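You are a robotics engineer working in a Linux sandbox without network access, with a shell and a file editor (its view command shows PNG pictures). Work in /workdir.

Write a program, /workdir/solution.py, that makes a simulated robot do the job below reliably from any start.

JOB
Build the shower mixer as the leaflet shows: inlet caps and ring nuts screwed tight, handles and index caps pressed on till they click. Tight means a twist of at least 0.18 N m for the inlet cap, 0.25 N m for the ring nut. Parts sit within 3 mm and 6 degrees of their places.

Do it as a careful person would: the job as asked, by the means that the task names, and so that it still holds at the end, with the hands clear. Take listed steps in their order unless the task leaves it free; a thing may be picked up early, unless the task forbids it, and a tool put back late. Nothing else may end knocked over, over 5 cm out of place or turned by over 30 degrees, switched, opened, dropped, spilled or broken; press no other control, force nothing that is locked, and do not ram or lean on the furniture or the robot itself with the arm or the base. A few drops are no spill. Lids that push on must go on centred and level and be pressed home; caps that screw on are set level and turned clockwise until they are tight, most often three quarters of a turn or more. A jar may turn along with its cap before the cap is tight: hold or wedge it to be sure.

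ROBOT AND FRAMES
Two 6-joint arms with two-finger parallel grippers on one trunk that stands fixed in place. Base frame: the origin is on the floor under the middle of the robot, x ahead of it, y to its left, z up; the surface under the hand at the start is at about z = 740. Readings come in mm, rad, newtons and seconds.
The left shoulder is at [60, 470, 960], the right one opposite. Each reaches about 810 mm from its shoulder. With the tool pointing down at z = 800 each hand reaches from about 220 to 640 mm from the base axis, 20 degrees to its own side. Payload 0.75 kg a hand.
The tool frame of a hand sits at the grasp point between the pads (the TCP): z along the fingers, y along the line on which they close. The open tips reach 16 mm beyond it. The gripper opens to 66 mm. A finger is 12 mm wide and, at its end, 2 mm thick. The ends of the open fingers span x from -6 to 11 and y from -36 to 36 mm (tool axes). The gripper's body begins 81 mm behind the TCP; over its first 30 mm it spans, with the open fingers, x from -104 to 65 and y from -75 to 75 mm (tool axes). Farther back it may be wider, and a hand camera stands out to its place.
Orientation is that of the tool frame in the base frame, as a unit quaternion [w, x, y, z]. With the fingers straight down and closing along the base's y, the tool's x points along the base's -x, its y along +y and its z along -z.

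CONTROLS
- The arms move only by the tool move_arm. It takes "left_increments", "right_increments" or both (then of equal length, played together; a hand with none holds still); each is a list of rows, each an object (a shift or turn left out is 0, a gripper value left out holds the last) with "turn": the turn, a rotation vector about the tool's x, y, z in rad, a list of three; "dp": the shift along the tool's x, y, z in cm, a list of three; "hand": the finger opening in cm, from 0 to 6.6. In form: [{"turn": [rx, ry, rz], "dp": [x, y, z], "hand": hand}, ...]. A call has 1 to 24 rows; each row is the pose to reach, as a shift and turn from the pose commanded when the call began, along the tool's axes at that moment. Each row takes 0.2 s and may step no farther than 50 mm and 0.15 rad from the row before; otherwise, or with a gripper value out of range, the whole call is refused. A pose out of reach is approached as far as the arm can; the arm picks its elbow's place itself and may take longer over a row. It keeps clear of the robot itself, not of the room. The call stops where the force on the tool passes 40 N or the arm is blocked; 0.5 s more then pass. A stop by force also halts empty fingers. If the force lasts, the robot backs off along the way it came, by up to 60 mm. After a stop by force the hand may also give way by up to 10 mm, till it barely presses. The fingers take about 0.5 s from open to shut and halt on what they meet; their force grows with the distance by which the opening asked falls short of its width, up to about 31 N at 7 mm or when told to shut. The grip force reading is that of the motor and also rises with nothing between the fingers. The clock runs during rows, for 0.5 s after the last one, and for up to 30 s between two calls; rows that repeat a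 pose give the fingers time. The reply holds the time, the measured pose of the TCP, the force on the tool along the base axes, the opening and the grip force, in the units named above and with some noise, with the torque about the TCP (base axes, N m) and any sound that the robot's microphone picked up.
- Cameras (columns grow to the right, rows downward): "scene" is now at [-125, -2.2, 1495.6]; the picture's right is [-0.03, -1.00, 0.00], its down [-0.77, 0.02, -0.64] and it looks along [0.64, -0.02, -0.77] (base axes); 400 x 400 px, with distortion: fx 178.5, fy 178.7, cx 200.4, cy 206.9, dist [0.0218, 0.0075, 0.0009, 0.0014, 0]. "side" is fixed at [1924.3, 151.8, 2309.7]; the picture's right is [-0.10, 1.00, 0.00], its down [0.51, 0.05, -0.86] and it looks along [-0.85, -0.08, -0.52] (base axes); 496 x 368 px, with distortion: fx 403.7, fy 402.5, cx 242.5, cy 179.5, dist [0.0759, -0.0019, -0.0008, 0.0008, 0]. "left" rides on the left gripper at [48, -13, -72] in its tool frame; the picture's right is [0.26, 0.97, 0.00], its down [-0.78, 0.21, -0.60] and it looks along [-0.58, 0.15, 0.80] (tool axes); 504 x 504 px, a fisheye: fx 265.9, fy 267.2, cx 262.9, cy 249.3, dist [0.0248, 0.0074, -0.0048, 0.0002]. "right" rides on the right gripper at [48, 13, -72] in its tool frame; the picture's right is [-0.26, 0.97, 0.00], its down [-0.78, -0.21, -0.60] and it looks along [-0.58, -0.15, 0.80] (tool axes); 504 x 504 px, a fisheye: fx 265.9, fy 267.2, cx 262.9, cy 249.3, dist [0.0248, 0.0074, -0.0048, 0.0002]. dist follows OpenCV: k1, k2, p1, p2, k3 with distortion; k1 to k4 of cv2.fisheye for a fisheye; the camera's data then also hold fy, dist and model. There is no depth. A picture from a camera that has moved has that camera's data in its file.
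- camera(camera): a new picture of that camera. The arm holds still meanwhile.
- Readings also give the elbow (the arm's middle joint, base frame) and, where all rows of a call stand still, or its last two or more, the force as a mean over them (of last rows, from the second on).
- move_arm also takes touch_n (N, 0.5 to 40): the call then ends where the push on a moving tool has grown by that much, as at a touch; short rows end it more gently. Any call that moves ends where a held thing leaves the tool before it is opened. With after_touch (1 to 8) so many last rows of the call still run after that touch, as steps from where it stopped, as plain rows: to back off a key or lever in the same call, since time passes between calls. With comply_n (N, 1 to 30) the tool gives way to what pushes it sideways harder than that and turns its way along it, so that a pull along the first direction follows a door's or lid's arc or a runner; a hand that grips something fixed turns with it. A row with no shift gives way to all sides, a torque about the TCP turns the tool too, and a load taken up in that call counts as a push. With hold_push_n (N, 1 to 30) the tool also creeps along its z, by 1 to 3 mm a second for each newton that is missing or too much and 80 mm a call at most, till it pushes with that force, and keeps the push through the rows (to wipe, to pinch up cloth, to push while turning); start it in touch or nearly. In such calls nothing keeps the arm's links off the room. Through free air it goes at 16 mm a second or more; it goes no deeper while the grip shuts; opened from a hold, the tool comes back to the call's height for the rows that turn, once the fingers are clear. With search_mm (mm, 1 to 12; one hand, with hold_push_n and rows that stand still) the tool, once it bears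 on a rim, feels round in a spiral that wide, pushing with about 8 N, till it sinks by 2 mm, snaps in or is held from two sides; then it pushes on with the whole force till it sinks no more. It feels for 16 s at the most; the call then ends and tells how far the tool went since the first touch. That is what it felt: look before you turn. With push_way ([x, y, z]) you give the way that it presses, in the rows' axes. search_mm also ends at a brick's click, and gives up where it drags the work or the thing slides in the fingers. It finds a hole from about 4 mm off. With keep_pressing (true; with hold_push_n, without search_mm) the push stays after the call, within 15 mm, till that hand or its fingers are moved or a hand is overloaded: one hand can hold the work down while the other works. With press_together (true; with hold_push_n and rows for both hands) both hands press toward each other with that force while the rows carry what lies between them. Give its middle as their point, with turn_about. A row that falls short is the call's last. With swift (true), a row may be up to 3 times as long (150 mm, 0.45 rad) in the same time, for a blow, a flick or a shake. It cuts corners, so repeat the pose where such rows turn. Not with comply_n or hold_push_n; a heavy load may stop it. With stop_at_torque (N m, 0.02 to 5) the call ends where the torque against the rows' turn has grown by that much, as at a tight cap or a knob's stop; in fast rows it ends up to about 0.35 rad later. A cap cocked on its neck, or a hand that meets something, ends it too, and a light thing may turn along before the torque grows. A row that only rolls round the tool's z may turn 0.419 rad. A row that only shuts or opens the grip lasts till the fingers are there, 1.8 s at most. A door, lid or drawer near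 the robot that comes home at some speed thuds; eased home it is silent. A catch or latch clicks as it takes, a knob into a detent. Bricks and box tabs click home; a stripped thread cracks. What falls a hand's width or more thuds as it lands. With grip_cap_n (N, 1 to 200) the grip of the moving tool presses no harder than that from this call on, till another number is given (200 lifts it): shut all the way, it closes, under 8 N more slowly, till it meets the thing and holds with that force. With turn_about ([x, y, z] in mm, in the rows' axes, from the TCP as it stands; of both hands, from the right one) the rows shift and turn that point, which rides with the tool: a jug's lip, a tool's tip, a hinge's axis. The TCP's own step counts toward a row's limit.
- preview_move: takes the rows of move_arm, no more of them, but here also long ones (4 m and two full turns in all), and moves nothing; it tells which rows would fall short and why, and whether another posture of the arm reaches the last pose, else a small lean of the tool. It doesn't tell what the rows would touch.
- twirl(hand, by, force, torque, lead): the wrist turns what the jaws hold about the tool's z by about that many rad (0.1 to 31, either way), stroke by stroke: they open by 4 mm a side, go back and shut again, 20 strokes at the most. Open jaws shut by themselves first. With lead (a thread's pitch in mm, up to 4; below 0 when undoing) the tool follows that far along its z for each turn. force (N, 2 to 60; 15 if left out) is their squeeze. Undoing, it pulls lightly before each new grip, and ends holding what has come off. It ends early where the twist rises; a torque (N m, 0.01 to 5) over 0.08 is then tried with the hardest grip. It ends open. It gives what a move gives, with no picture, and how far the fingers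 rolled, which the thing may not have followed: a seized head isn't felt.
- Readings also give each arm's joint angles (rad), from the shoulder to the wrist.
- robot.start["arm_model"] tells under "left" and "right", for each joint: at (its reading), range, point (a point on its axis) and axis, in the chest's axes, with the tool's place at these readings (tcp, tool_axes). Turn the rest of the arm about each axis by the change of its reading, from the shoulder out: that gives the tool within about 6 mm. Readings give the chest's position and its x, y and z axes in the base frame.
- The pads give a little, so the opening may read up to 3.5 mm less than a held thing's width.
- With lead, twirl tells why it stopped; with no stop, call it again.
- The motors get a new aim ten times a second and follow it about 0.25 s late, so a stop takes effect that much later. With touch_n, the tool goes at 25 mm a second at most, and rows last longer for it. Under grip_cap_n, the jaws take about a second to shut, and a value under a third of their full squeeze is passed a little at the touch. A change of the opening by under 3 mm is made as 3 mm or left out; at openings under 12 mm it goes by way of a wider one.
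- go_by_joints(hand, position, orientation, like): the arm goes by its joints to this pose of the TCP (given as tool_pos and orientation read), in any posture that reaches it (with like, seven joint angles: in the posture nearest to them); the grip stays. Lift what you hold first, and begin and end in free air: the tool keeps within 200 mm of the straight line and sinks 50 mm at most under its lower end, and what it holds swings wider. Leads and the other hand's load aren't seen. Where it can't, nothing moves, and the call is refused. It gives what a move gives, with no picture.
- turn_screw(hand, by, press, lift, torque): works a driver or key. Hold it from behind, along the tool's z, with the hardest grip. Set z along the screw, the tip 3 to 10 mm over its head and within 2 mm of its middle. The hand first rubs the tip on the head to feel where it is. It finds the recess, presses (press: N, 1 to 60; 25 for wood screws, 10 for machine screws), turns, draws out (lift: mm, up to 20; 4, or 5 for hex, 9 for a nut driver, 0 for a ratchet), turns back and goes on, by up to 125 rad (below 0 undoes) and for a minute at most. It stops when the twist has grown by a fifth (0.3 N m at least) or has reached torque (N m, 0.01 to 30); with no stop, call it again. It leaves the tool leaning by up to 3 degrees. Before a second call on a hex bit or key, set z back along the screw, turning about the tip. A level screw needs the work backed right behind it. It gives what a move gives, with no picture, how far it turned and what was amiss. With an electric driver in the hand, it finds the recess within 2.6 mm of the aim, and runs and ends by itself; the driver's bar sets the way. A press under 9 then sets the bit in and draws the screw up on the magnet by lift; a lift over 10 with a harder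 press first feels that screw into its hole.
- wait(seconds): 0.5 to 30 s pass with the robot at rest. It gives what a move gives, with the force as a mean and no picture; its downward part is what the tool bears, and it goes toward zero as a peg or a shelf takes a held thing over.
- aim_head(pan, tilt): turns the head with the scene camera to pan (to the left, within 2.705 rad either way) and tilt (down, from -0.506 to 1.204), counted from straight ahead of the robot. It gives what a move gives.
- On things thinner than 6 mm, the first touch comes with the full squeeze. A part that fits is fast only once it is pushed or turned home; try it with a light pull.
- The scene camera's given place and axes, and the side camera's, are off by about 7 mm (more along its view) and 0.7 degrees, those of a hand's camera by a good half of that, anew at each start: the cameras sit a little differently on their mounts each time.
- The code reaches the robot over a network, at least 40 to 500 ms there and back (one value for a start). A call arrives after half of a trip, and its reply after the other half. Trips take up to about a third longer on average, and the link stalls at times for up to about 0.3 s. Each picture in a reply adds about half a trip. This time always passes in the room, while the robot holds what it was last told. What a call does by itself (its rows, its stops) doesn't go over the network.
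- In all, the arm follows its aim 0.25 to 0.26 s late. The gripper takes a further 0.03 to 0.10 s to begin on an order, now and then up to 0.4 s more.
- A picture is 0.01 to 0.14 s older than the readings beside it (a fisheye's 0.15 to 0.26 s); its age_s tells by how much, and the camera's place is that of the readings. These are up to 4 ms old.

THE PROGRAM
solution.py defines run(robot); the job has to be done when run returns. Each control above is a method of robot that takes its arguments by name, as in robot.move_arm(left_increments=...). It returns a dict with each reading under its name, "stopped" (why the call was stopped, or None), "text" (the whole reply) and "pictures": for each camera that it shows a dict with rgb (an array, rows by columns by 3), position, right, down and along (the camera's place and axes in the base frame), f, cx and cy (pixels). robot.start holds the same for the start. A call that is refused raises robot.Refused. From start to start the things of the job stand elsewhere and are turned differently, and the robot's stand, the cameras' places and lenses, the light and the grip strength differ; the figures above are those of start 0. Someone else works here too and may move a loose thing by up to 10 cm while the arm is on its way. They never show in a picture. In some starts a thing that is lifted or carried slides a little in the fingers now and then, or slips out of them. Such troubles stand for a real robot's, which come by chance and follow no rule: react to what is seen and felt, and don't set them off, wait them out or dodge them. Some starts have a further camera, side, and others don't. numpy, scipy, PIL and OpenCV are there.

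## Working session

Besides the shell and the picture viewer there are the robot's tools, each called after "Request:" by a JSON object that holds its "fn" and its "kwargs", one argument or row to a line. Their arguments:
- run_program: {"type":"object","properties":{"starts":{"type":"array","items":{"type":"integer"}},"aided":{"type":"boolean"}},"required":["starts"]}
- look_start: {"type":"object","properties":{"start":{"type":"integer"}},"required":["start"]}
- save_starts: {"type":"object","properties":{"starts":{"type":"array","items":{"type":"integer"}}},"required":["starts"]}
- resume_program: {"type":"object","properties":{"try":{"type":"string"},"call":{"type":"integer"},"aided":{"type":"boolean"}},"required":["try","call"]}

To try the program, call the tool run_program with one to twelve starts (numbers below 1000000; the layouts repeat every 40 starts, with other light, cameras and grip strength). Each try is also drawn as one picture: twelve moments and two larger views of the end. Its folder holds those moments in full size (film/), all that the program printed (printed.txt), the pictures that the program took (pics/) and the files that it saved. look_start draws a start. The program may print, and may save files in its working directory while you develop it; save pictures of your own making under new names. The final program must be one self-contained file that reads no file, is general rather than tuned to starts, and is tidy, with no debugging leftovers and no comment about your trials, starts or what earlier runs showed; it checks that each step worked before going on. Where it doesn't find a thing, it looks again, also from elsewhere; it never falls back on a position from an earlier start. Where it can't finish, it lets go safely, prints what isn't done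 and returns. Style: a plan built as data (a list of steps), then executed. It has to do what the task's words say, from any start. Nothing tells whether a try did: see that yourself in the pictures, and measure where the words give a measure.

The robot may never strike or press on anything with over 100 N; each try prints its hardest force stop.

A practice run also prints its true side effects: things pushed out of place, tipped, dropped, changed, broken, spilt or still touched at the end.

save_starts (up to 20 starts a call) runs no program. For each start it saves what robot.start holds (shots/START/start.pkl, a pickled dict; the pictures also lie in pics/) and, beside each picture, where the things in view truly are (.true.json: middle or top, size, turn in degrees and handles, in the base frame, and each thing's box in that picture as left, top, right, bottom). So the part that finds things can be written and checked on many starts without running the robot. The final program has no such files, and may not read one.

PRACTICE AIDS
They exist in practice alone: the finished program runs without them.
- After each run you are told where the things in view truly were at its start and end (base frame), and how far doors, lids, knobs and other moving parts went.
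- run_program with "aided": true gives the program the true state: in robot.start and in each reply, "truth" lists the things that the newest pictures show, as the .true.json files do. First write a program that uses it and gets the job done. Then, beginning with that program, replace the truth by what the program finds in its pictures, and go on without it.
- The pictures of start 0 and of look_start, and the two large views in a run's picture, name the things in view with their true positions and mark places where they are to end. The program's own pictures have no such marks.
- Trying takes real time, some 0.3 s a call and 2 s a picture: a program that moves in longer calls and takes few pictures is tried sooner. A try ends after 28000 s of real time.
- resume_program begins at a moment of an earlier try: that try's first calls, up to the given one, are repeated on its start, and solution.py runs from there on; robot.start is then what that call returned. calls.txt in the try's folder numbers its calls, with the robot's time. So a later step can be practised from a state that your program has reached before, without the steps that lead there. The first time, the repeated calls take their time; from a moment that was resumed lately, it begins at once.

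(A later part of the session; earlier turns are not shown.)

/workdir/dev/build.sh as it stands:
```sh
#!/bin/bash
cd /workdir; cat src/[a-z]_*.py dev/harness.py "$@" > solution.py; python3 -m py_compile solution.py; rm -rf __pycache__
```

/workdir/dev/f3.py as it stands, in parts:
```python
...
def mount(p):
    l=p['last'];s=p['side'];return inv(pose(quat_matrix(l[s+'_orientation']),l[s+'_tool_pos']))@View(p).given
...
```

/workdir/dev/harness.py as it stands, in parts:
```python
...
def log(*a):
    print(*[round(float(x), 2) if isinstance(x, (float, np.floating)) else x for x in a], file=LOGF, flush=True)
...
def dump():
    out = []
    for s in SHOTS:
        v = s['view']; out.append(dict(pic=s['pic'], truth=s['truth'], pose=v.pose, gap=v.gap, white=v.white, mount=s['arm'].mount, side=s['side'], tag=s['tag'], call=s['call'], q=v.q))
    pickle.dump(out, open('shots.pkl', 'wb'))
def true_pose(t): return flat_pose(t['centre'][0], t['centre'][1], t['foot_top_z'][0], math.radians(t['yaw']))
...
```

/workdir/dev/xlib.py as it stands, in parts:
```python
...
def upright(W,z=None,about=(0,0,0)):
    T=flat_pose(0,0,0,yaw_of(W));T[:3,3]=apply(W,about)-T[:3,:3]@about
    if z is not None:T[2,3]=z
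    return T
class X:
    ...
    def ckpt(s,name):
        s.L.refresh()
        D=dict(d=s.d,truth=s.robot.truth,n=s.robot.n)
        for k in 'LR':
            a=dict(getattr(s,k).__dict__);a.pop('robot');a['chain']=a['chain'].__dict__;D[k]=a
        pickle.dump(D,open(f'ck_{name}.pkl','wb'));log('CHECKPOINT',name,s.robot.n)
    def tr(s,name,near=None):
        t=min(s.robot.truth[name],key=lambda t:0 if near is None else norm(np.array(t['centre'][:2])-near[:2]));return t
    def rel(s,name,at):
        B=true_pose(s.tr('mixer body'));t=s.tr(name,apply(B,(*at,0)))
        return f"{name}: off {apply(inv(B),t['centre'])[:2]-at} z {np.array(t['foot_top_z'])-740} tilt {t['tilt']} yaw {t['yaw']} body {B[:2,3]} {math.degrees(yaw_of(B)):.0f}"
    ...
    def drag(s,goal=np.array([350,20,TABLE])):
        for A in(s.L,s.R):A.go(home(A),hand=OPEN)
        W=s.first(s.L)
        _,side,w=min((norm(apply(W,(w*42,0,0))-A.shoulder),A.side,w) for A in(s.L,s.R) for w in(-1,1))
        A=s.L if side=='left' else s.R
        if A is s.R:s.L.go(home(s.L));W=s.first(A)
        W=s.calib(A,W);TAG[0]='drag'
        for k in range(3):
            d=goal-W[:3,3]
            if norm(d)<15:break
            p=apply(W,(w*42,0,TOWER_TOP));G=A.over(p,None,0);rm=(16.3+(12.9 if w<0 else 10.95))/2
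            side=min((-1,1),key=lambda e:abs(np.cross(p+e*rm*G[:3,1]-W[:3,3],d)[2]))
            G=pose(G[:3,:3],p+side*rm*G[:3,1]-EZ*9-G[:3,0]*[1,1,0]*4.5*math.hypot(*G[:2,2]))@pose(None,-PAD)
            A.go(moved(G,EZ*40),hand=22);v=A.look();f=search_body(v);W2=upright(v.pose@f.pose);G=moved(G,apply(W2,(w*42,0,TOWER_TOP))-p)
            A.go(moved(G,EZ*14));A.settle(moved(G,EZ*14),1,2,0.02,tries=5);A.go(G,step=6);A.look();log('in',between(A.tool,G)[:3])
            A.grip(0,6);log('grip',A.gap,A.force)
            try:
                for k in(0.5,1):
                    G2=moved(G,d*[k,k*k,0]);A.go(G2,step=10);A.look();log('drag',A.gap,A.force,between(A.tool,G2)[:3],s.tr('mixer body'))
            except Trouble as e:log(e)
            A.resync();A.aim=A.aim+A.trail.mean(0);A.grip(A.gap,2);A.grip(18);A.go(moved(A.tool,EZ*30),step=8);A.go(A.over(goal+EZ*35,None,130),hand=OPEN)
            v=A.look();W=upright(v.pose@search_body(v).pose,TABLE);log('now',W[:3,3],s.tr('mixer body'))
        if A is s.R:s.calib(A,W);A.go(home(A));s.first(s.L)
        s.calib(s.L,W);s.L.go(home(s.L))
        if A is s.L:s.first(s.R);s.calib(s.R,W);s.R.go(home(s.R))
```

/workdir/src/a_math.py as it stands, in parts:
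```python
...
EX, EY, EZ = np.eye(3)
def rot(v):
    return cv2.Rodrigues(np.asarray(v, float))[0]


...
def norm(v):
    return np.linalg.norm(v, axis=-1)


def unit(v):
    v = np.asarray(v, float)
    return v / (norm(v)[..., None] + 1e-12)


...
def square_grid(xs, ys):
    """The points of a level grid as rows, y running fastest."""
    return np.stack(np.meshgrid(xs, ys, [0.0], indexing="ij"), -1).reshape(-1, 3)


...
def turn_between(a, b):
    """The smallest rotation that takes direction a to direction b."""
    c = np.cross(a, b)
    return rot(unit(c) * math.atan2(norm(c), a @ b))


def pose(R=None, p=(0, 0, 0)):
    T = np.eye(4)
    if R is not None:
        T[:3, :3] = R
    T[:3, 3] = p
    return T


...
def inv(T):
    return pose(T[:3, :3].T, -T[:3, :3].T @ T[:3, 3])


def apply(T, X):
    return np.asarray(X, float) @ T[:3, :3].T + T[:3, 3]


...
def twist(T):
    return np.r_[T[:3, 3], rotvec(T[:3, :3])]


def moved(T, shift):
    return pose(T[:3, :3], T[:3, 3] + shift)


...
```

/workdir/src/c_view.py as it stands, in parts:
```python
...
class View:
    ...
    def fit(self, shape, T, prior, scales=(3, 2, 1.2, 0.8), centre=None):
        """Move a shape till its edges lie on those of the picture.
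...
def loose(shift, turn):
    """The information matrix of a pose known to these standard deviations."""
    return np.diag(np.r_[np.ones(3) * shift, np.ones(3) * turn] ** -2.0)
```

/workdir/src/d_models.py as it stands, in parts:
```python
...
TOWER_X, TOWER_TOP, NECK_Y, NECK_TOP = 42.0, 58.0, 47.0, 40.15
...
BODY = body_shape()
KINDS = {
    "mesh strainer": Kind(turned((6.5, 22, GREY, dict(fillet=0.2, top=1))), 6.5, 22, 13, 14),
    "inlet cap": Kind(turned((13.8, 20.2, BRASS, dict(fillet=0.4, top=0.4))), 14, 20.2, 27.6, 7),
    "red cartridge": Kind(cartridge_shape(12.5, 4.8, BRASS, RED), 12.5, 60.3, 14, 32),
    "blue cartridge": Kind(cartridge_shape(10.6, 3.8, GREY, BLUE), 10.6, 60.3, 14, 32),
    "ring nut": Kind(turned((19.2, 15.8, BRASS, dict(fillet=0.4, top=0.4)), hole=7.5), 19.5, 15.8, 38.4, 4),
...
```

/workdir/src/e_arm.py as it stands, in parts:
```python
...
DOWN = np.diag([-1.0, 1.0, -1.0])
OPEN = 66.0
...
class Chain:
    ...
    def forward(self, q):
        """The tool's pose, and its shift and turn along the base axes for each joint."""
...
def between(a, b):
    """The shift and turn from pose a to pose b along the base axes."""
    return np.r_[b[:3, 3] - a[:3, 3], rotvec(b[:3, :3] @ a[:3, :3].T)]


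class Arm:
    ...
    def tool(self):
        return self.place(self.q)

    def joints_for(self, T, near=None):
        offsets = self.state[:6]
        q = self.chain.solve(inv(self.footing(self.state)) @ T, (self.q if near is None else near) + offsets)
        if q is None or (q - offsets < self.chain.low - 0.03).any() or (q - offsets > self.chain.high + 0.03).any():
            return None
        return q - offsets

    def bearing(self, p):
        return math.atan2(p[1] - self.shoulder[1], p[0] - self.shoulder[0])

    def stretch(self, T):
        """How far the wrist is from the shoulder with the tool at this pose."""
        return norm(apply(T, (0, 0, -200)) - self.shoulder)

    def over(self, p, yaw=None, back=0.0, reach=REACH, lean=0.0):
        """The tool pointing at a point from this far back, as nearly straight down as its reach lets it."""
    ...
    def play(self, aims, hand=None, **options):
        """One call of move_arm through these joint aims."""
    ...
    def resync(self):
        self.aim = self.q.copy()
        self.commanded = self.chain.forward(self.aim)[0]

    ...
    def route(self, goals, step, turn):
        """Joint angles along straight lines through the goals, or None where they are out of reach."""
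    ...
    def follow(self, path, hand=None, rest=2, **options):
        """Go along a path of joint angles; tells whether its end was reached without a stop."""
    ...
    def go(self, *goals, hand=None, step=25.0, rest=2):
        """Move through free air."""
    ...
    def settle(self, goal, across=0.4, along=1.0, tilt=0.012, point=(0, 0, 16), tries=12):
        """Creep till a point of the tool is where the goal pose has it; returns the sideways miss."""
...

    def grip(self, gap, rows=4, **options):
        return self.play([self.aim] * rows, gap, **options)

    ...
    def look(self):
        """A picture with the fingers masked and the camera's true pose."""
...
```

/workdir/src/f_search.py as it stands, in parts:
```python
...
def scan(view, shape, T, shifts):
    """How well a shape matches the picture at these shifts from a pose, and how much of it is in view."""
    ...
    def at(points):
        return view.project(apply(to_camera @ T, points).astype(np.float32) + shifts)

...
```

Request:
{"fn": "run_program", "kwargs": {
  "starts": [16,8,3],
  "aided": true
}}

```text
start 16: the program ran to its end; ended at 155 s after 95 calls; force stops 0; side effects: none; picture: runs/010_start16/film.png
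truly, at the start (base frame, mm): mixer body middle [607.0, 110.0, 769.0], turned -32.0 degrees; mesh strainer middle [514.0, 468.0, 755.0], turned -94.0 degrees; red cartridge middle [620.0, 398.0, 774.0], turned 149.0 degrees; chrome sleeve middle [599.0, -136.0, 762.0], turned -97.0 degrees; mesh strainer middle [510.0, 413.0, 755.0], turned -94.0 degrees; blue cartridge middle [574.0, 385.0, 774.0], turned -9.0 degrees; chrome sleeve middle [578.0, -298.0, 762.0], turned -97.0 degrees; cover plate middle [671.0, -228.0, 749.0], turned -97.0 degrees; inlet cap middle [506.0, 358.0, 754.0], turned -94.0 degrees; ring nut middle [670.0, 417.0, 752.0], turned -94.0 degrees; red handle middle [517.0, -168.0, 759.0], turned -97.0 degrees; red index cap middle [497.0, -106.0, 749.0], turned -97.0 degrees; inlet cap middle [502.0, 296.0, 754.0], turned -94.0 degrees; ring nut middle [664.0, 327.0, 752.0], turned -94.0 degrees; blue handle middle [507.0, -247.0, 759.0], turned -97.0 degrees; blue index cap middle [472.0, -301.0, 749.0], turned -97.0 degrees
truly, at the end (base frame, mm): mixer body middle [370.0, 30.0, 769.0], turned 12.0 degrees; red cartridge middle [620.0, 398.0, 774.0], turned 149.0 degrees; chrome sleeve middle [599.0, -136.0, 762.0], turned -97.0 degrees; blue cartridge middle [574.0, 385.0, 774.0], turned -9.0 degrees; chrome sleeve middle [578.0, -298.0, 762.0], turned -97.0 degrees; cover plate middle [671.0, -228.0, 749.0], turned -97.0 degrees; inlet cap middle [506.0, 358.0, 754.0], turned -94.0 degrees; ring nut middle [670.0, 417.0, 752.0], turned -94.0 degrees; red handle middle [517.0, -168.0, 759.0], turned -97.0 degrees; red index cap middle [497.0, -106.0, 749.0], turned -97.0 degrees; inlet cap middle [502.0, 296.0, 754.0], turned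 -94.0 degrees; ring nut middle [664.0, 327.0, 752.0], turned -94.0 degrees; blue handle middle [507.0, -247.0, 759.0], turned -97.0 degrees; blue index cap middle [472.0, -301.0, 749.0], turned -97.0 degrees; cartridge tray middle [593.0, 377.0, 746.0], turned -94.0 degrees; trim tray middle [583.0, -216.0, 746.0], turned -97.0 degrees

start 8: the program ran to its end; ended at 161 s after 102 calls; force stops 0; side effects: none; picture: runs/010_start8/film.png
truly, at the start (base frame, mm): mixer body middle [553.0, -66.0, 769.0], turned 138.0 degrees; red cartridge middle [496.0, 285.0, 774.0], turned -133.0 degrees; chrome sleeve middle [547.0, -273.0, 762.0], turned -93.0 degrees; blue cartridge middle [556.0, 248.0, 774.0], turned -2.0 degrees; chrome sleeve middle [537.0, -437.0, 762.0], turned -93.0 degrees; cover plate middle [625.0, -360.0, 749.0], turned -93.0 degrees; inlet cap middle [460.0, 219.0, 754.0], turned -89.0 degrees; ring nut middle [619.0, 292.0, 752.0], turned -89.0 degrees; red handle middle [468.0, -311.0, 759.0], turned -93.0 degrees; red index cap middle [443.0, -251.0, 749.0], turned -93.0 degrees; inlet cap middle [461.0, 157.0, 754.0], turned -89.0 degrees; ring nut middle [621.0, 202.0, 752.0], turned -89.0 degrees; blue handle middle [463.0, -391.0, 759.0], turned -93.0 degrees; blue index cap middle [432.0, -447.0, 749.0], turned -93.0 degrees; trim tray middle [537.0, -355.0, 746.0], turned -93.0 degrees; cartridge tray middle [545.0, 245.0, 746.0], turned -89.0 degrees
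truly, at the end (base frame, mm): mixer body middle [356.0, 13.0, 769.0], turned 142.0 degrees; red cartridge middle [496.0, 285.0, 774.0], turned -133.0 degrees; chrome sleeve middle [547.0, -273.0, 762.0], turned -93.0 degrees; blue cartridge middle [556.0, 248.0, 774.0], turned -2.0 degrees; chrome sleeve middle [537.0, -437.0, 762.0], turned -93.0 degrees; cover plate middle [625.0, -360.0, 749.0], turned -93.0 degrees; inlet cap middle [460.0, 219.0, 754.0], turned -89.0 degrees; ring nut middle [619.0, 292.0, 752.0], turned -89.0 degrees; red handle middle [468.0, -311.0, 759.0], turned -93.0 degrees; red index cap middle [443.0, -251.0, 749.0], turned -93.0 degrees; inlet cap middle [461.0, 157.0, 754.0], turned -89.0 degrees; ring nut middle [621.0, 202.0, 752.0], turned -89.0 degrees; blue handle middle [463.0, -391.0, 759.0], turned -93.0 degrees; blue index cap middle [432.0, -447.0, 749.0], turned -93.0 degrees; trim tray middle [537.0, -355.0, 746.0], turned -93.0 degrees; cartridge tray middle [545.0, 245.0, 746.0], turned -89.0 degrees

start 3: the program ran to its end; ended at 150 s after 99 calls; force stops 0; side effects: none; picture: runs/010_start3/film.png
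truly, at the start (base frame, mm): mixer body middle [565.0, -39.0, 769.0], turned 154.0 degrees; mesh strainer middle [465.0, 365.0, 755.0], turned -90.0 degrees; red cartridge middle [539.0, 284.0, 774.0], turned 75.0 degrees; chrome sleeve middle [536.0, -230.0, 762.0], turned -94.0 degrees; mesh strainer middle [465.0, 310.0, 755.0], turned -90.0 degrees; blue cartridge middle [511.0, 240.0, 774.0], turned 160.0 degrees; chrome sleeve middle [526.0, -393.0, 762.0], turned -94.0 degrees; cover plate middle [614.0, -317.0, 749.0], turned -94.0 degrees; inlet cap middle [465.0, 255.0, 754.0], turned -90.0 degrees; ring nut middle [625.0, 325.0, 752.0], turned -90.0 degrees; red handle middle [457.0, -267.0, 759.0], turned -94.0 degrees; red index cap middle [432.0, -207.0, 749.0], turned -94.0 degrees; inlet cap middle [465.0, 193.0, 754.0], turned -90.0 degrees; ring nut middle [625.0, 235.0, 752.0], turned -90.0 degrees; blue handle middle [452.0, -347.0, 759.0], turned -94.0 degrees; blue index cap middle [420.0, -403.0, 749.0], turned -94.0 degrees
truly, at the end (base frame, mm): mixer body middle [367.0, 10.0, 769.0], turned 160.0 degrees; red cartridge middle [539.0, 284.0, 774.0], turned 75.0 degrees; chrome sleeve middle [536.0, -230.0, 762.0], turned -94.0 degrees; blue cartridge middle [511.0, 240.0, 774.0], turned 160.0 degrees; chrome sleeve middle [526.0, -393.0, 762.0], turned -94.0 degrees; cover plate middle [614.0, -317.0, 749.0], turned -94.0 degrees; inlet cap middle [465.0, 255.0, 754.0], turned -90.0 degrees; ring nut middle [625.0, 325.0, 752.0], turned -90.0 degrees; red handle middle [457.0, -267.0, 759.0], turned -94.0 degrees; red index cap middle [432.0, -207.0, 749.0], turned -94.0 degrees; inlet cap middle [465.0, 193.0, 754.0], turned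 -90.0 degrees; ring nut middle [625.0, 235.0, 752.0], turned -90.0 degrees; blue handle middle [452.0, -347.0, 759.0], turned -94.0 degrees; blue index cap middle [420.0, -403.0, 749.0], turned -94.0 degrees; trim tray middle [526.0, -311.0, 746.0], turned -94.0 degrees; cartridge tray middle [550.0, 280.0, 746.0], turned -90.0 degrees
```

```bash
cd /workdir && for r in runs/010_*; do echo $r; sed "s/'name': 'mixer body', //; s/'size'.*58.0\], //; s/, 'foot.*//" $r/log.txt | cut -c1-200; done; tail -3 runs/010_start16/calls.txt
```

```text
runs/010_start16
left cal 0.59 2.18 [596.62 101.95 740.  ] -31.37 [-0.02 -0.09 -0.17  2.14  2.27 -0.61]
in [-1.71  1.8  -3.21]
grip 5.1 [-11.2   8.9   6.1]
drag 4.4 [22.1 -6.3 -0.4] [-20.33 -11.83  -2.72] {'centre': [507.0, 107.0, 769.0], 'yaw': -21.0, 'tilt': 0
drag 4.5 [15.7 -3.9 -1.4] [-19.51 -11.77  -2.97] {'centre': [386.0, 57.0, 769.0], 'yaw': -4.0, 'tilt': 0
now [367.28  49.18 740.  ] {'centre': [379.0, 55.0, 769.0], 'yaw': -3.0, 'tilt': 0
in [20.14  9.96 -3.3 ]
grip 4.7 [-3.3 -0.6  5.4]
drag 4.6 [-6.  13.1  2. ] [15.5   6.1  -3.02] {'centre': [379.0, 55.0, 769.0], 'yaw': -3.0, 'tilt': 0
drag 4.1 [-8.2 26.6  3.7] [ 8.34 -5.86 -2.89] {'centre': [377.0, 50.0, 769.0], 'yaw': 0.0, 'tilt': 0
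now [363.03  40.5  740.  ] {'centre': [375.0, 46.0, 769.0], 'yaw': 2.0, 'tilt': 0
in [ 2.    8.6  -4.86]
grip 6.5 [ 1.2  5.2 12.1]
drag 6.5 [5.5 5.5 5.1] [-6.08  1.34 -2.51] {'centre': [375.0, 45.0, 769.0], 'yaw': 3.0, 'tilt': 0
drag 4.4 [-4.2 21.   3.1] [-8.02  3.83 -1.89] {'centre': [370.0, 31.0, 769.0], 'yaw': 12.0, 'tilt': 0
now [357.94  24.69 740.  ] {'centre': [370.0, 30.0, 769.0], 'yaw': 12.0, 'tilt': 0
left cal 0.54 1.05 [358.92  25.31 740.  ] 12.63 [-0.05 -0.31  0.06  1.9   2.26 -0.33]
right cal 0.64 1.09 [350.58  41.88 740.  ] 14.29 [ 0.01 -0.23  0.48  4.35  0.88 -0.84]
CHECKPOINT dragged 95
runs/010_start3
right cal 0.68 3.89 [567.6  -38.69 740.  ] 154.88 [-0.04  0.13 -0.27  0.11 -0.31 -0.94]
in [ 0.25  0.8  -0.77]
grip 8.2 [0.8 1.6 6. ]
drag 8.4 [23.3 10.1 -0.4] [-21.06  14.76  -1.44] {'centre': [479.0, -39.0, 769.0], 'yaw': 156.0, 'tilt': 0
drag 8.4 [14.1  4.3 -0.4] [-21.03  12.04  -1.46] {'centre': [371.0, 9.0, 769.0], 'yaw': 159.0, 'tilt': 0
now [369.73  12.15 740.  ] {'centre': [368.0, 10.0, 769.0], 'yaw': 159.0, 'tilt': 0
in [ 18.93 -10.33  -3.68]
grip 0.0 [2.2 4.8 2.9]
drag 0.0 [ 6.4 15.6 -3.4] [22.11 -7.17  4.16] {'centre': [368.0, 10.0, 769.0], 'yaw': 159.0, 'tilt': 0
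drag 0.0 [-4.1 -9.7  1.8] [ 22.34 -10.2   -2.99] {'centre': [368.0, 10.0, 769.0], 'yaw': 159.0, 'tilt': 0
now [369.45  11.93 740.  ] {'centre': [368.0, 10.0, 769.0], 'yaw': 159.0, 'tilt': 0
in [-1.51  1.29  0.63]
grip 7.9 [-1.2 -0.6  8.3]
drag 7.9 [14.1 21.4 -1. ] [-11.     4.07   0.98] {'centre': [368.0, 10.0, 769.0], 'yaw': 159.0, 'tilt': 0
drag 8.2 [ -3.5 -21.4   0.9] [-20.62   9.95   0.98] {'centre': [368.0, 10.0, 769.0], 'yaw': 159.0, 'tilt': 0
now [368.43  11.42 740.  ] {'centre': [367.0, 10.0, 769.0], 'yaw': 160.0, 'tilt': 0
right cal 0.59 1.77 [368.36   9.39 740.  ] 159.97 [-0.02  0.15 -0.17 -0.14 -0.24  0.02]
left cal 0.58 3.85 [367.96   4.61 740.  ] 159.51 [ 0.    0.11 -0.52  1.73 -0.93  0.89]
CHECKPOINT dragged 99
runs/010_start8
right cal 0.66 1.32 [558.67 -68.93 740.  ] 139.15 [-0.03 -0.12 -0.11 -0.75 -1.11  2.98]
in [-3.32 -1.9  -8.42]
   call 28 move_arm {} | stopped in row 6 (right hand): the held thing left the tool; the commanded pose is now the measured one
grip 0.0 [-4.9 -3.6  0.1]
drag 0.0 [11.3 13.  -4.6] [-1.41  0.83  3.18] {'centre': [550.0, -66.0, 769.0], 'yaw': 139.0, 'tilt': 0
drag 0.0 [ -5.9 -13.4   1.7] [-1.69  1.24 -4.97] {'centre': [550.0, -66.0, 769.0], 'yaw': 139.0, 'tilt': 0
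now [557.46 -64.7  740.  ] {'centre': [550.0, -66.0, 769.0], 'yaw': 139.0, 'tilt': 0
in [ 3.38 -2.52 -2.4 ]
grip 7.3 [-5.8 -6.7  5.8]
drag 7.3 [21.9  7.8 -5.1] [-22.35  13.94  -2.56] {'centre': [473.0, -57.0, 769.0], 'yaw': 145.0, 'tilt': 0
drag 7.3 [  4.8 -20.7   4.2] [-23.78  14.22  -2.61] {'centre': [369.0, 4.0, 769.0], 'yaw': 141.0, 'tilt': 0
now [366.36   6.39 740.  ] {'centre': [360.0, 8.0, 769.0], 'yaw': 143.0, 'tilt': 0
in [ 27.24 -15.38  -0.69]
grip 7.8 [ 1.7 -4.8  8.3]
drag 7.5 [ 5.1 -3.7 -0.1] [14.02 -8.81 -0.63] {'centre': [359.0, 8.0, 769.0], 'yaw': 143.0, 'tilt': 0
drag 7.3 [ -7.  -32.    7.7] [ 6.18 -0.47 -0.71] {'centre': [359.0, 9.0, 769.0], 'yaw': 143.0, 'tilt': 0
now [362.59  11.82 740.  ] {'centre': [356.0, 13.0, 769.0], 'yaw': 142.0, 'tilt': 0
right cal 0.62 4.89 [362.93  10.55 740.  ] 142.66 [ 0.02  0.13 -0.04 -0.98 -1.33  3.92]
left cal 0.57 1.87 [351.71   8.39 740.  ] 142.75 [-0.07 -0.46  0.17  2.15  0.11 -0.16]
CHECKPOINT dragged 102
93 148.4 s camera
94 153.4 s move_arm
95 154.7 s wait
```

```bash
cd /workdir && python3 - <<'E'
s=open('dev/xlib.py').read()
s=s.replace("A.resync();A.aim=A.aim+A.trail.mean(0);A.grip(A.gap,2);A.grip(18)","A.relax();A.grip(18)")
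s=s.replace("G2=moved(G,d*[k,k*k,0]);A.go(G2,step=10)","G2=moved(G,d*[k,k*k,0]+unit(d)*20);A.follow(A.route([G2],10,0.1))").replace("norm(d)<15","norm(d)<25")
s+='''
    def find(s,A,name,near):
        K=KINDS[name];t=s.tr(name,near);T=true_pose(t);T[:3,3]+=s.d['off'+A.side]
        p=T[:3,3]+EZ*K.height;G=A.over(p,None,55,lean=0.2 if A.stretch(A.over(p))>450 else 0);G[2,3]=max(G[2,3],835 if A is s.L else 815)
        A.go(moved(A.tool,EZ*max(0,860-A.tool[2,3])),moved(G,EZ*20),G,hand=OPEN);TAG[0]='find '+name;v=A.look()
        grid=square_grid(*[np.arange(-20,20,1.5)]*2);sc,_=scan(v,K.shape,T,grid);T=moved(T,grid[sc.argmax()])
        f=v.fit(K.shape,inv(v.pose)@T,loose([5,5,1],[.003,.003,.05 if name=='cover plate' else .001]),(2,1.5,1,1));P=upright(v.pose@f.pose)
        log('find',name,sc.max(),f.support,P[:3,3]);return P
    def pick(s,A,name,near,lean=0,x=3.1,hold=None):
        K=KINDS[name];P=s.find(A,name,near);p=P[:3,3]+EZ*(hold or K.hold)
        G=A.over(p,None,16,lean=lean)@pose(None,(-x,0,0));up=moved(G,EZ*(K.height-(hold or K.hold)+8))
        A.go(moved(up,EZ*10),hand=min(66,2*K.radius+16));A.go(up);A.go(G,step=6);A.settle(G,0.8,0.8,0.02,tries=6)
        H=inv(A.tool)@P;H[1,3]=0;log('grasp miss',between(A.tool,G)[:3])
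        A.grip(0,5);A.go(moved(A.tool,EZ*25),moved(A.tool,EZ*(850-A.tool[2,3])));TAG[0]='held '+name
        v=A.look();H2=s.held(A,v,name,H);log('held gap',A.gap,twist(inv(H)@H2)*[1,1,1,57,57,57]);return H2
    def held(s,A,v,name,H):
        K=KINDS[name];c=pose(None,(0,0,K.hold))
        Ad=np.eye(6);Ad[0,4]=K.hold;Ad[1,3]=-K.hold
        f=v.fit(K.shape,inv(A.mount)@H,Ad.T@loose(1.5,[.03,.03,.03 if name=='cover plate' else .001])@Ad,(4,3,2,1.5,1,1));SHOTS[-1]['fits']=SHOTS[-1].get('fits',[])+[(name,f.pose)]
        log('   held fit',f.support,f.count);return A.mount@f.pose
    def body(s,A,v,W):
        f=v.fit(BODY,inv(v.pose)@W,loose([4,4,1],[.004,.004,.04]),(4,3,2,1.2,.8,.8));SHOTS[-1]['fits']=SHOTS[-1].get('fits',[])+[('body',f.pose)]
        W2=upright(v.pose@f.pose,about=(0,0,50));log('   body fit',f.support,f.count,between(W,W2)*[1,1,1,57,57,57]);s.d[A.side]=W2;return W2
    def aim_for(s,A,H,p,yaw=None):
        """tool pose that holds the part upright with its foot at p"""
        Rt=rot(EZ*(A.bearing(p) if yaw is None else yaw))@DOWN
        u=H[:3,2];R=turn_between(Rt@u,EZ)@Rt
        return pose(R,p-R@H[:3,3])
    def bring(s,A,name,H,at,z,gap=2.0):
        W=s.d[A.side];TAG[0]='bring '+name
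        G=s.aim_for(A,H,apply(W,(*at,max(z+25,s.d.get('top',58)+12))));A.go(moved(G,EZ*max(10,850-G[2,3])),G)
        for k in range(2):
            v=A.look();H=s.held(A,v,name,H);v.in_front=[(KINDS[name].shape,inv(A.mount)@H)];W=s.body(A,v,W)
            G=s.aim_for(A,H,apply(W,(*at,z+(10 if k==0 else gap))));A.go(G,step=8)
        m=A.settle(G,0.5,1.0,0.015,H[:3,3],tries=10);log('settled',m,between(A.tool@H,G@H)[:3])
        return H,W
    def where(s,A,H,W,at):
        P=inv(W)@A.tool@H;return f"foot {P[:3,3]-[*at,0]} tilt {np.degrees(P[:2,2])} F {A.force}"
    def press(s,A,force,rows=5,**o):
        way=inv(A.commanded)@A.chain.forward(A.aim+A.joints_for(moved(A.tool,-EZ*5))-A.q)[0]
        r=A.play([A.aim]*rows,hold_push_n=force,push_way=unit(way[:3,3]).tolist(),**o);return r
'''
open('dev/xlib.py','w').write(s)
s=open('dev/harness.py').read()
s=s.replace("call=s['call'], q=v.q)","call=s['call'], q=v.q, fits=s.get('fits',[]))")
open('dev/harness.py','w').write(s)
s=open('src/e_arm.py').read()
s=s.replace('''    def grip(self''','''    def relax(self):
        """Aim where the arm stands, so that it no longer pushes or pulls."""
        self.play(list(np.linspace(self.aim, self.q + self.trail.mean(0), 4)[1:]))

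    def grip(self''')
open('src/e_arm.py','w').write(s)
E
cat > dev/x4.py <<'E'
RESUME='/workdir/runs/010_start3/ck_dragged.pkl'
def main(robot):
    x=X(robot);A=x.L
    for near,at in(((465,300),(0,47)),((465,500),(0,-47))):
        n='mesh strainer';H=x.pick(A,n,np.array(near));H,W=x.bring(A,n,H,at,NECK_TOP);A.look();log(x.rel(n,at),x.where(A,H,W,at))
        x.ckpt('s%d'%at[1])
        r=x.press(A,5,search_mm=3);log(r['text'][-300:].replace('\n','/') if 0 else '',x.where(A,H,W,at),(A.q-A.aim)*1e3);TAG[0]='pressed';A.look();log(x.rel(n,at))
        A.grip(24);A.look();log(x.rel(n,at));A.resync();A.go(moved(A.tool,EZ*50));A.look();log(x.rel(n,at))
E
dev/build.sh dev/xlib.py dev/x4.py
```

```text
(no output)
```

Request:
{"fn": "resume_program", "kwargs": {
  "try": "010_start3",
  "call": 99,
  "aided": true
}}

```text
start 3: the program ran to its end; ended at 244 s after 66 calls; force stops 0; side effects: none; picture: runs/011_start3/film.png
truly, at the start (base frame, mm): mixer body middle [565.0, -39.0, 769.0], turned 154.0 degrees; mesh strainer middle [465.0, 365.0, 755.0], turned -90.0 degrees; red cartridge middle [539.0, 284.0, 774.0], turned 75.0 degrees; chrome sleeve middle [536.0, -230.0, 762.0], turned -94.0 degrees; mesh strainer middle [465.0, 310.0, 755.0], turned -90.0 degrees; blue cartridge middle [511.0, 240.0, 774.0], turned 160.0 degrees; chrome sleeve middle [526.0, -393.0, 762.0], turned -94.0 degrees; cover plate middle [614.0, -317.0, 749.0], turned -94.0 degrees; inlet cap middle [465.0, 255.0, 754.0], turned -90.0 degrees; ring nut middle [625.0, 325.0, 752.0], turned -90.0 degrees; red handle middle [457.0, -267.0, 759.0], turned -94.0 degrees; red index cap middle [432.0, -207.0, 749.0], turned -94.0 degrees; inlet cap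 middle [465.0, 193.0, 754.0], turned -90.0 degrees; ring nut middle [625.0, 235.0, 752.0], turned -90.0 degrees; blue handle middle [452.0, -347.0, 759.0], turned -94.0 degrees; blue index cap middle [420.0, -403.0, 749.0], turned -94.0 degrees
truly, at the end (base frame, mm): mixer body middle [367.0, 10.0, 769.0], turned 160.0 degrees; mesh strainer middle [383.0, 54.0, 779.0], turned -128.0 degrees; red cartridge middle [539.0, 284.0, 774.0], turned 74.0 degrees; chrome sleeve middle [536.0, -230.0, 762.0], turned -94.0 degrees; mesh strainer middle [369.0, -139.0, 751.0], turned 130.0 degrees; blue cartridge middle [511.0, 240.0, 774.0], turned 160.0 degrees; chrome sleeve middle [526.0, -393.0, 762.0], turned -94.0 degrees; cover plate middle [614.0, -317.0, 749.0], turned -94.0 degrees; inlet cap middle [465.0, 255.0, 754.0], turned -90.0 degrees; ring nut middle [625.0, 325.0, 752.0], turned -90.0 degrees; red handle middle [457.0, -267.0, 759.0], turned -94.0 degrees; red index cap middle [432.0, -207.0, 749.0], turned -94.0 degrees; inlet cap middle [465.0, 193.0, 754.0], turned -90.0 degrees; ring nut middle [625.0, 235.0, 752.0], turned -90.0 degrees; blue handle middle [452.0, -347.0, 759.0], turned -94.0 degrees; blue index cap middle [420.0, -403.0, 749.0], turned -94.0 degrees
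```

```bash
cd /workdir && r=$(ls -d runs/* | tail -1); echo $r; cut -c1-330 $r/log.txt
```

```text
runs/011_start3
find mesh strainer 0.9 0.78 [470.83 304.18 744.37]
grasp miss [-0.52  0.26 -1.26]
   held fit 0.89 30
held gap 11.8 [-0.7  -0.16  0.03  0.06  0.67 -0.  ]
   held fit 0.89 30
   body fit 0.59 749 [-0.7   0.16 -0.05  0.    0.   -0.08]
   held fit 0.75 30
   body fit 0.58 670 [ 0.13  0.06 -0.19  0.    0.    0.  ]
settled 2.14 [-0.04  2.14 -5.29]
mesh strainer: off [0.24 2.04] z [47. 70.] tilt 1 yaw -128.0 body [367.  10.] 160 foot [-0.79  1.99 47.44] tilt [-0.33 -0.33] F [-5.8  8.4 -4. ]
CHECKPOINT s47 130
   call 131 move_arm {'hold_push_n': 5, 'push_way': [0.008851024844623303, -0.008023537710769288, 0.9999286385544732], 'search_mm': 3} | the left tool went since the first touch: [3.9, -5.6, -5.8] / stopped in row 5 (left hand): it sank and bears again, or is held from two sides; the commanded pose is now the measured one
 foot [-13.77  11.8   34.54] tilt [ 2.16 -2.42] F [ 0.6 -0.8  1. ] [0. 0. 0. 0. 0. 0.]
mesh strainer: off [-11.38  10.58] z [37. 62.] tilt 14 yaw -136.0 body [367.  10.] 160
mesh strainer: off [-52.84  92.33] z [ 0. 22.] tilt 180 yaw 130.0 body [367.  10.] 160
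mesh strainer: off [-52.84  92.33] z [ 0. 22.] tilt 180 yaw 130.0 body [367.  10.] 160
find mesh strainer 0.92 0.84 [471.32 359.47 744.27]
grasp miss [-0.   -0.27  0.14]
   held fit 0.88 28
held gap 11.8 [-0.36  0.09  0.27 -0.32  0.54 -0.  ]
   held fit 0.73 28
   body fit 0.58 560 [ 0.41 -0.45 -0.03  0.    0.   -0.  ]
   held fit 0.73 26
   body fit 0.61 553 [ 0.01 -0.19  0.22  0.    0.   -0.1 ]
settled 0.22 [-0.2   0.09 -0.83]
mesh strainer: off [ 1.3  -0.42] z [43. 66.] tilt 2 yaw -127.0 body [367.  10.] 160 foot [-0.22  0.01 42.98] tilt [-0.03  0.13] F [-3.3  3.8  1.8]
CHECKPOINT s-47 159
   call 160 move_arm {'hold_push_n': 5, 'push_way': [-0.03138397831433346, -0.011820439124929392, 0.9994375033605947], 'search_mm': 3} | the left tool went since the first touch: [-0.3, 0.9, -10.4] / stopped in row 5 (left hand): it sank and bears again, or is held from two sides; the commanded pose is now the measured one
 foot [-2.08  0.27 27.76] tilt [ 0.48 -0.24] F [-4.9  4.9  0.3] [0. 0. 0. 0. 0. 0.]
mesh strainer: off [0.01 0.18] z [28. 50.] tilt 1 yaw -128.0 body [367.  10.] 160
mesh strainer: off [0.01 0.18] z [28. 50.] tilt 0 yaw -128.0 body [367.  10.] 160
mesh strainer: off [0.01 0.18] z [28. 50.] tilt 0 yaw -128.0 body [367.  10.] 160
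```

```bash
cd /workdir && ls -la . src dev runs && wc -l src/*.py dev/*.py
```

```text
.:
total 84
drwxr-xr-x  8 agent agent  4096 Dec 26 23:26 .
drwxr-xr-x 22 root  root   4096 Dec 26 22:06 ..
drwxr-xr-x  2 agent agent  4096 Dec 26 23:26 dev
drwxr-xr-x  2 agent agent  4096 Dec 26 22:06 pics
drwxr-xr-x 20 agent agent  4096 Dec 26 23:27 runs
drwxr-xr-x 42 agent agent  4096 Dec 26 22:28 shots
-rw-r--r--  1 agent agent 51658 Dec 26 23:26 solution.py
drwxr-xr-x  2 agent agent  4096 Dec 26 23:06 src
drwxr-xr-x  3 agent agent  4096 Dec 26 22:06 start0

dev:
total 110568
drwxr-xr-x 2 agent agent      4096 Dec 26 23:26 .
drwxr-xr-x 8 agent agent      4096 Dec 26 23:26 ..
-rw-r--r-- 1 agent agent      1646 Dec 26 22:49 ba.py
-rw-r--r-- 1 agent agent      2668 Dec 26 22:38 ba0.py
-rw-r--r-- 1 agent agent 110798998 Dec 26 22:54 bodyfits.pkl
-rw-r--r-- 1 agent agent      1326 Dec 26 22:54 bodym.py
-rwxr-xr-x 1 agent agent       133 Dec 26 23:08 build.sh
-rw-r--r-- 1 agent agent    115686 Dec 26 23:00 calib.pkl
-rw-r--r-- 1 agent agent      2419 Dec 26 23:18 common.py
-rw-r--r-- 1 agent agent       596 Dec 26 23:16 e1.py
-rw-r--r-- 1 agent agent       334 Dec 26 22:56 f0.py
-rw-r--r-- 1 agent agent       597 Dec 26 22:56 f1.py
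-rw-r--r-- 1 agent agent      1856 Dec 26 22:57 f2.py
-rw-r--r-- 1 agent agent      2638 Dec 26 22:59 f3.py
-rw-r--r-- 1 agent agent       605 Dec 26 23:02 f4.py
-rw-r--r-- 1 agent agent       456 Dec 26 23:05 f5.py
-rw-r--r-- 1 agent agent       557 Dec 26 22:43 fr.py
-rw-r--r-- 1 agent agent       571 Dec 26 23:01 fr2.py
-rw-r--r-- 1 agent agent      1954 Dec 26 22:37 geo.py
-rw-r--r-- 1 agent agent      2155 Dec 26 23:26 harness.py
-rw-r--r-- 1 agent agent       323 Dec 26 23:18 id1.py
-rw-r--r-- 1 agent agent      3921 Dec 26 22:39 lib0.py
-rw-r--r-- 1 agent agent    976762 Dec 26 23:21 m.png
-rw-r--r-- 1 agent agent   1151996 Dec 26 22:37 m2.png
-rw-r--r-- 1 agent agent       711 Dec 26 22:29 mont.py
-rw-r--r-- 1 agent agent      2042 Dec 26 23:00 mounts.pkl
-rw-r--r-- 1 agent agent      1279 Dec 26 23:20 p1.py
-rw-r--r-- 1 agent agent      2153 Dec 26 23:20 partm.py
-rw-r--r-- 1 agent agent       862 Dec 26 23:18 plot.py
-rw-r--r-- 1 agent agent       958 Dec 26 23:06 s1.py
-rw-r--r-- 1 agent agent       715 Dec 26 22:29 summ.py
-rw-r--r-- 1 agent agent      2039 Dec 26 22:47 t1.py
-rw-r--r-- 1 agent agent       400 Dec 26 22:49 t2.py
-rw-r--r-- 1 agent agent       278 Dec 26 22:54 t3.py
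-rw-r--r-- 1 agent agent      2016 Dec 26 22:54 t4.py
-rw-r--r-- 1 agent agent      1805 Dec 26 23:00 t5.py
-rw-r--r-- 1 agent agent       984 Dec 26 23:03 t6.py
-rw-r--r-- 1 agent agent       143 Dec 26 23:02 v0.py
-rw-r--r-- 1 agent agent       572 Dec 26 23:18 v1.py
-rw-r--r-- 1 agent agent      2989 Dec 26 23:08 x1.py
-rw-r--r-- 1 agent agent       631 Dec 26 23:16 x2.py
-rw-r--r-- 1 agent agent        59 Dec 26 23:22 x3.py
-rw-r--r-- 1 agent agent       578 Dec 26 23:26 x4.py
-rw-r--r-- 1 agent agent      6943 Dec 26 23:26 xlib.py

runs:
total 80
drwxr-xr-x 20 agent agent 4096 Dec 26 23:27 .
drwxr-xr-x  8 agent agent 4096 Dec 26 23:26 ..
drwxr-xr-x  3 agent agent 4096 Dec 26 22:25 002_start1
drwxr-xr-x  4 agent agent 4096 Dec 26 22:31 004_start0
drwxr-xr-x  4 agent agent 4096 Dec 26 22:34 005_start0
drwxr-xr-x  4 agent agent 4096 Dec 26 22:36 006_start0
drwxr-xr-x  4 agent agent 4096 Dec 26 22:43 007_start0
drwxr-xr-x  4 agent agent 4096 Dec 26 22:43 007_start1
drwxr-xr-x  4 agent agent 4096 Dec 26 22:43 007_start12
drwxr-xr-x  4 agent agent 4096 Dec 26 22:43 007_start22
drwxr-xr-x  4 agent agent 4096 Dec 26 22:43 007_start34
drwxr-xr-x  4 agent agent 4096 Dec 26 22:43 007_start4
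drwxr-xr-x  4 agent agent 4096 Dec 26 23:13 008_start0
drwxr-xr-x  4 agent agent 4096 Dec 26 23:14 008_start16
drwxr-xr-x  4 agent agent 4096 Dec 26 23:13 008_start8
drwxr-xr-x  4 agent agent 4096 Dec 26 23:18 009_start16
drwxr-xr-x  4 agent agent 4096 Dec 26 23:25 010_start16
drwxr-xr-x  4 agent agent 4096 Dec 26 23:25 010_start3
drwxr-xr-x  4 agent agent 4096 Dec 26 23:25 010_start8
drwxr-xr-x  4 agent agent 4096 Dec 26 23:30 011_start3

src:
total 64
drwxr-xr-x 2 agent agent  4096 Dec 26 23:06 .
drwxr-xr-x 8 agent agent  4096 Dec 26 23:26 ..
-rw-r--r-- 1 agent agent  2561 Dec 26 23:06 a_math.py
-rw-r--r-- 1 agent agent  7222 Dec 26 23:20 b_shape.py
-rw-r--r-- 1 agent agent  8459 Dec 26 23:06 c_view.py
-rw-r--r-- 1 agent agent  5491 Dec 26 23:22 d_models.py
-rw-r--r-- 1 agent agent 13015 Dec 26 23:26 e_arm.py
-rw-r--r-- 1 agent agent  5234 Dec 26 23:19 f_search.py
  112 src/a_math.py
  137 src/b_shape.py
  161 src/c_view.py
  110 src/d_models.py
  283 src/e_arm.py
  107 src/f_search.py
   28 dev/ba.py
   30 dev/ba0.py
   19 dev/bodym.py
   45 dev/common.py
    8 dev/e1.py
    7 dev/f0.py
   11 dev/f1.py
   35 dev/f2.py
   50 dev/f3.py
    9 dev/f4.py
    8 dev/f5.py
   10 dev/fr.py
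   11 dev/fr2.py
   35 dev/geo.py
   42 dev/harness.py
    4 dev/id1.py
   80 dev/lib0.py
   16 dev/mont.py
   23 dev/p1.py
   41 dev/partm.py
   12 dev/plot.py
   20 dev/s1.py
   11 dev/summ.py
   39 dev/t1.py
   13 dev/t2.py
    6 dev/t3.py
   34 dev/t4.py
   32 dev/t5.py
   17 dev/t6.py
    4 dev/v0.py
   10 dev/v1.py
   45 dev/x1.py
   14 dev/x2.py
    2 dev/x3.py
    8 dev/x4.py
  104 dev/xlib.py
 1793 total
```

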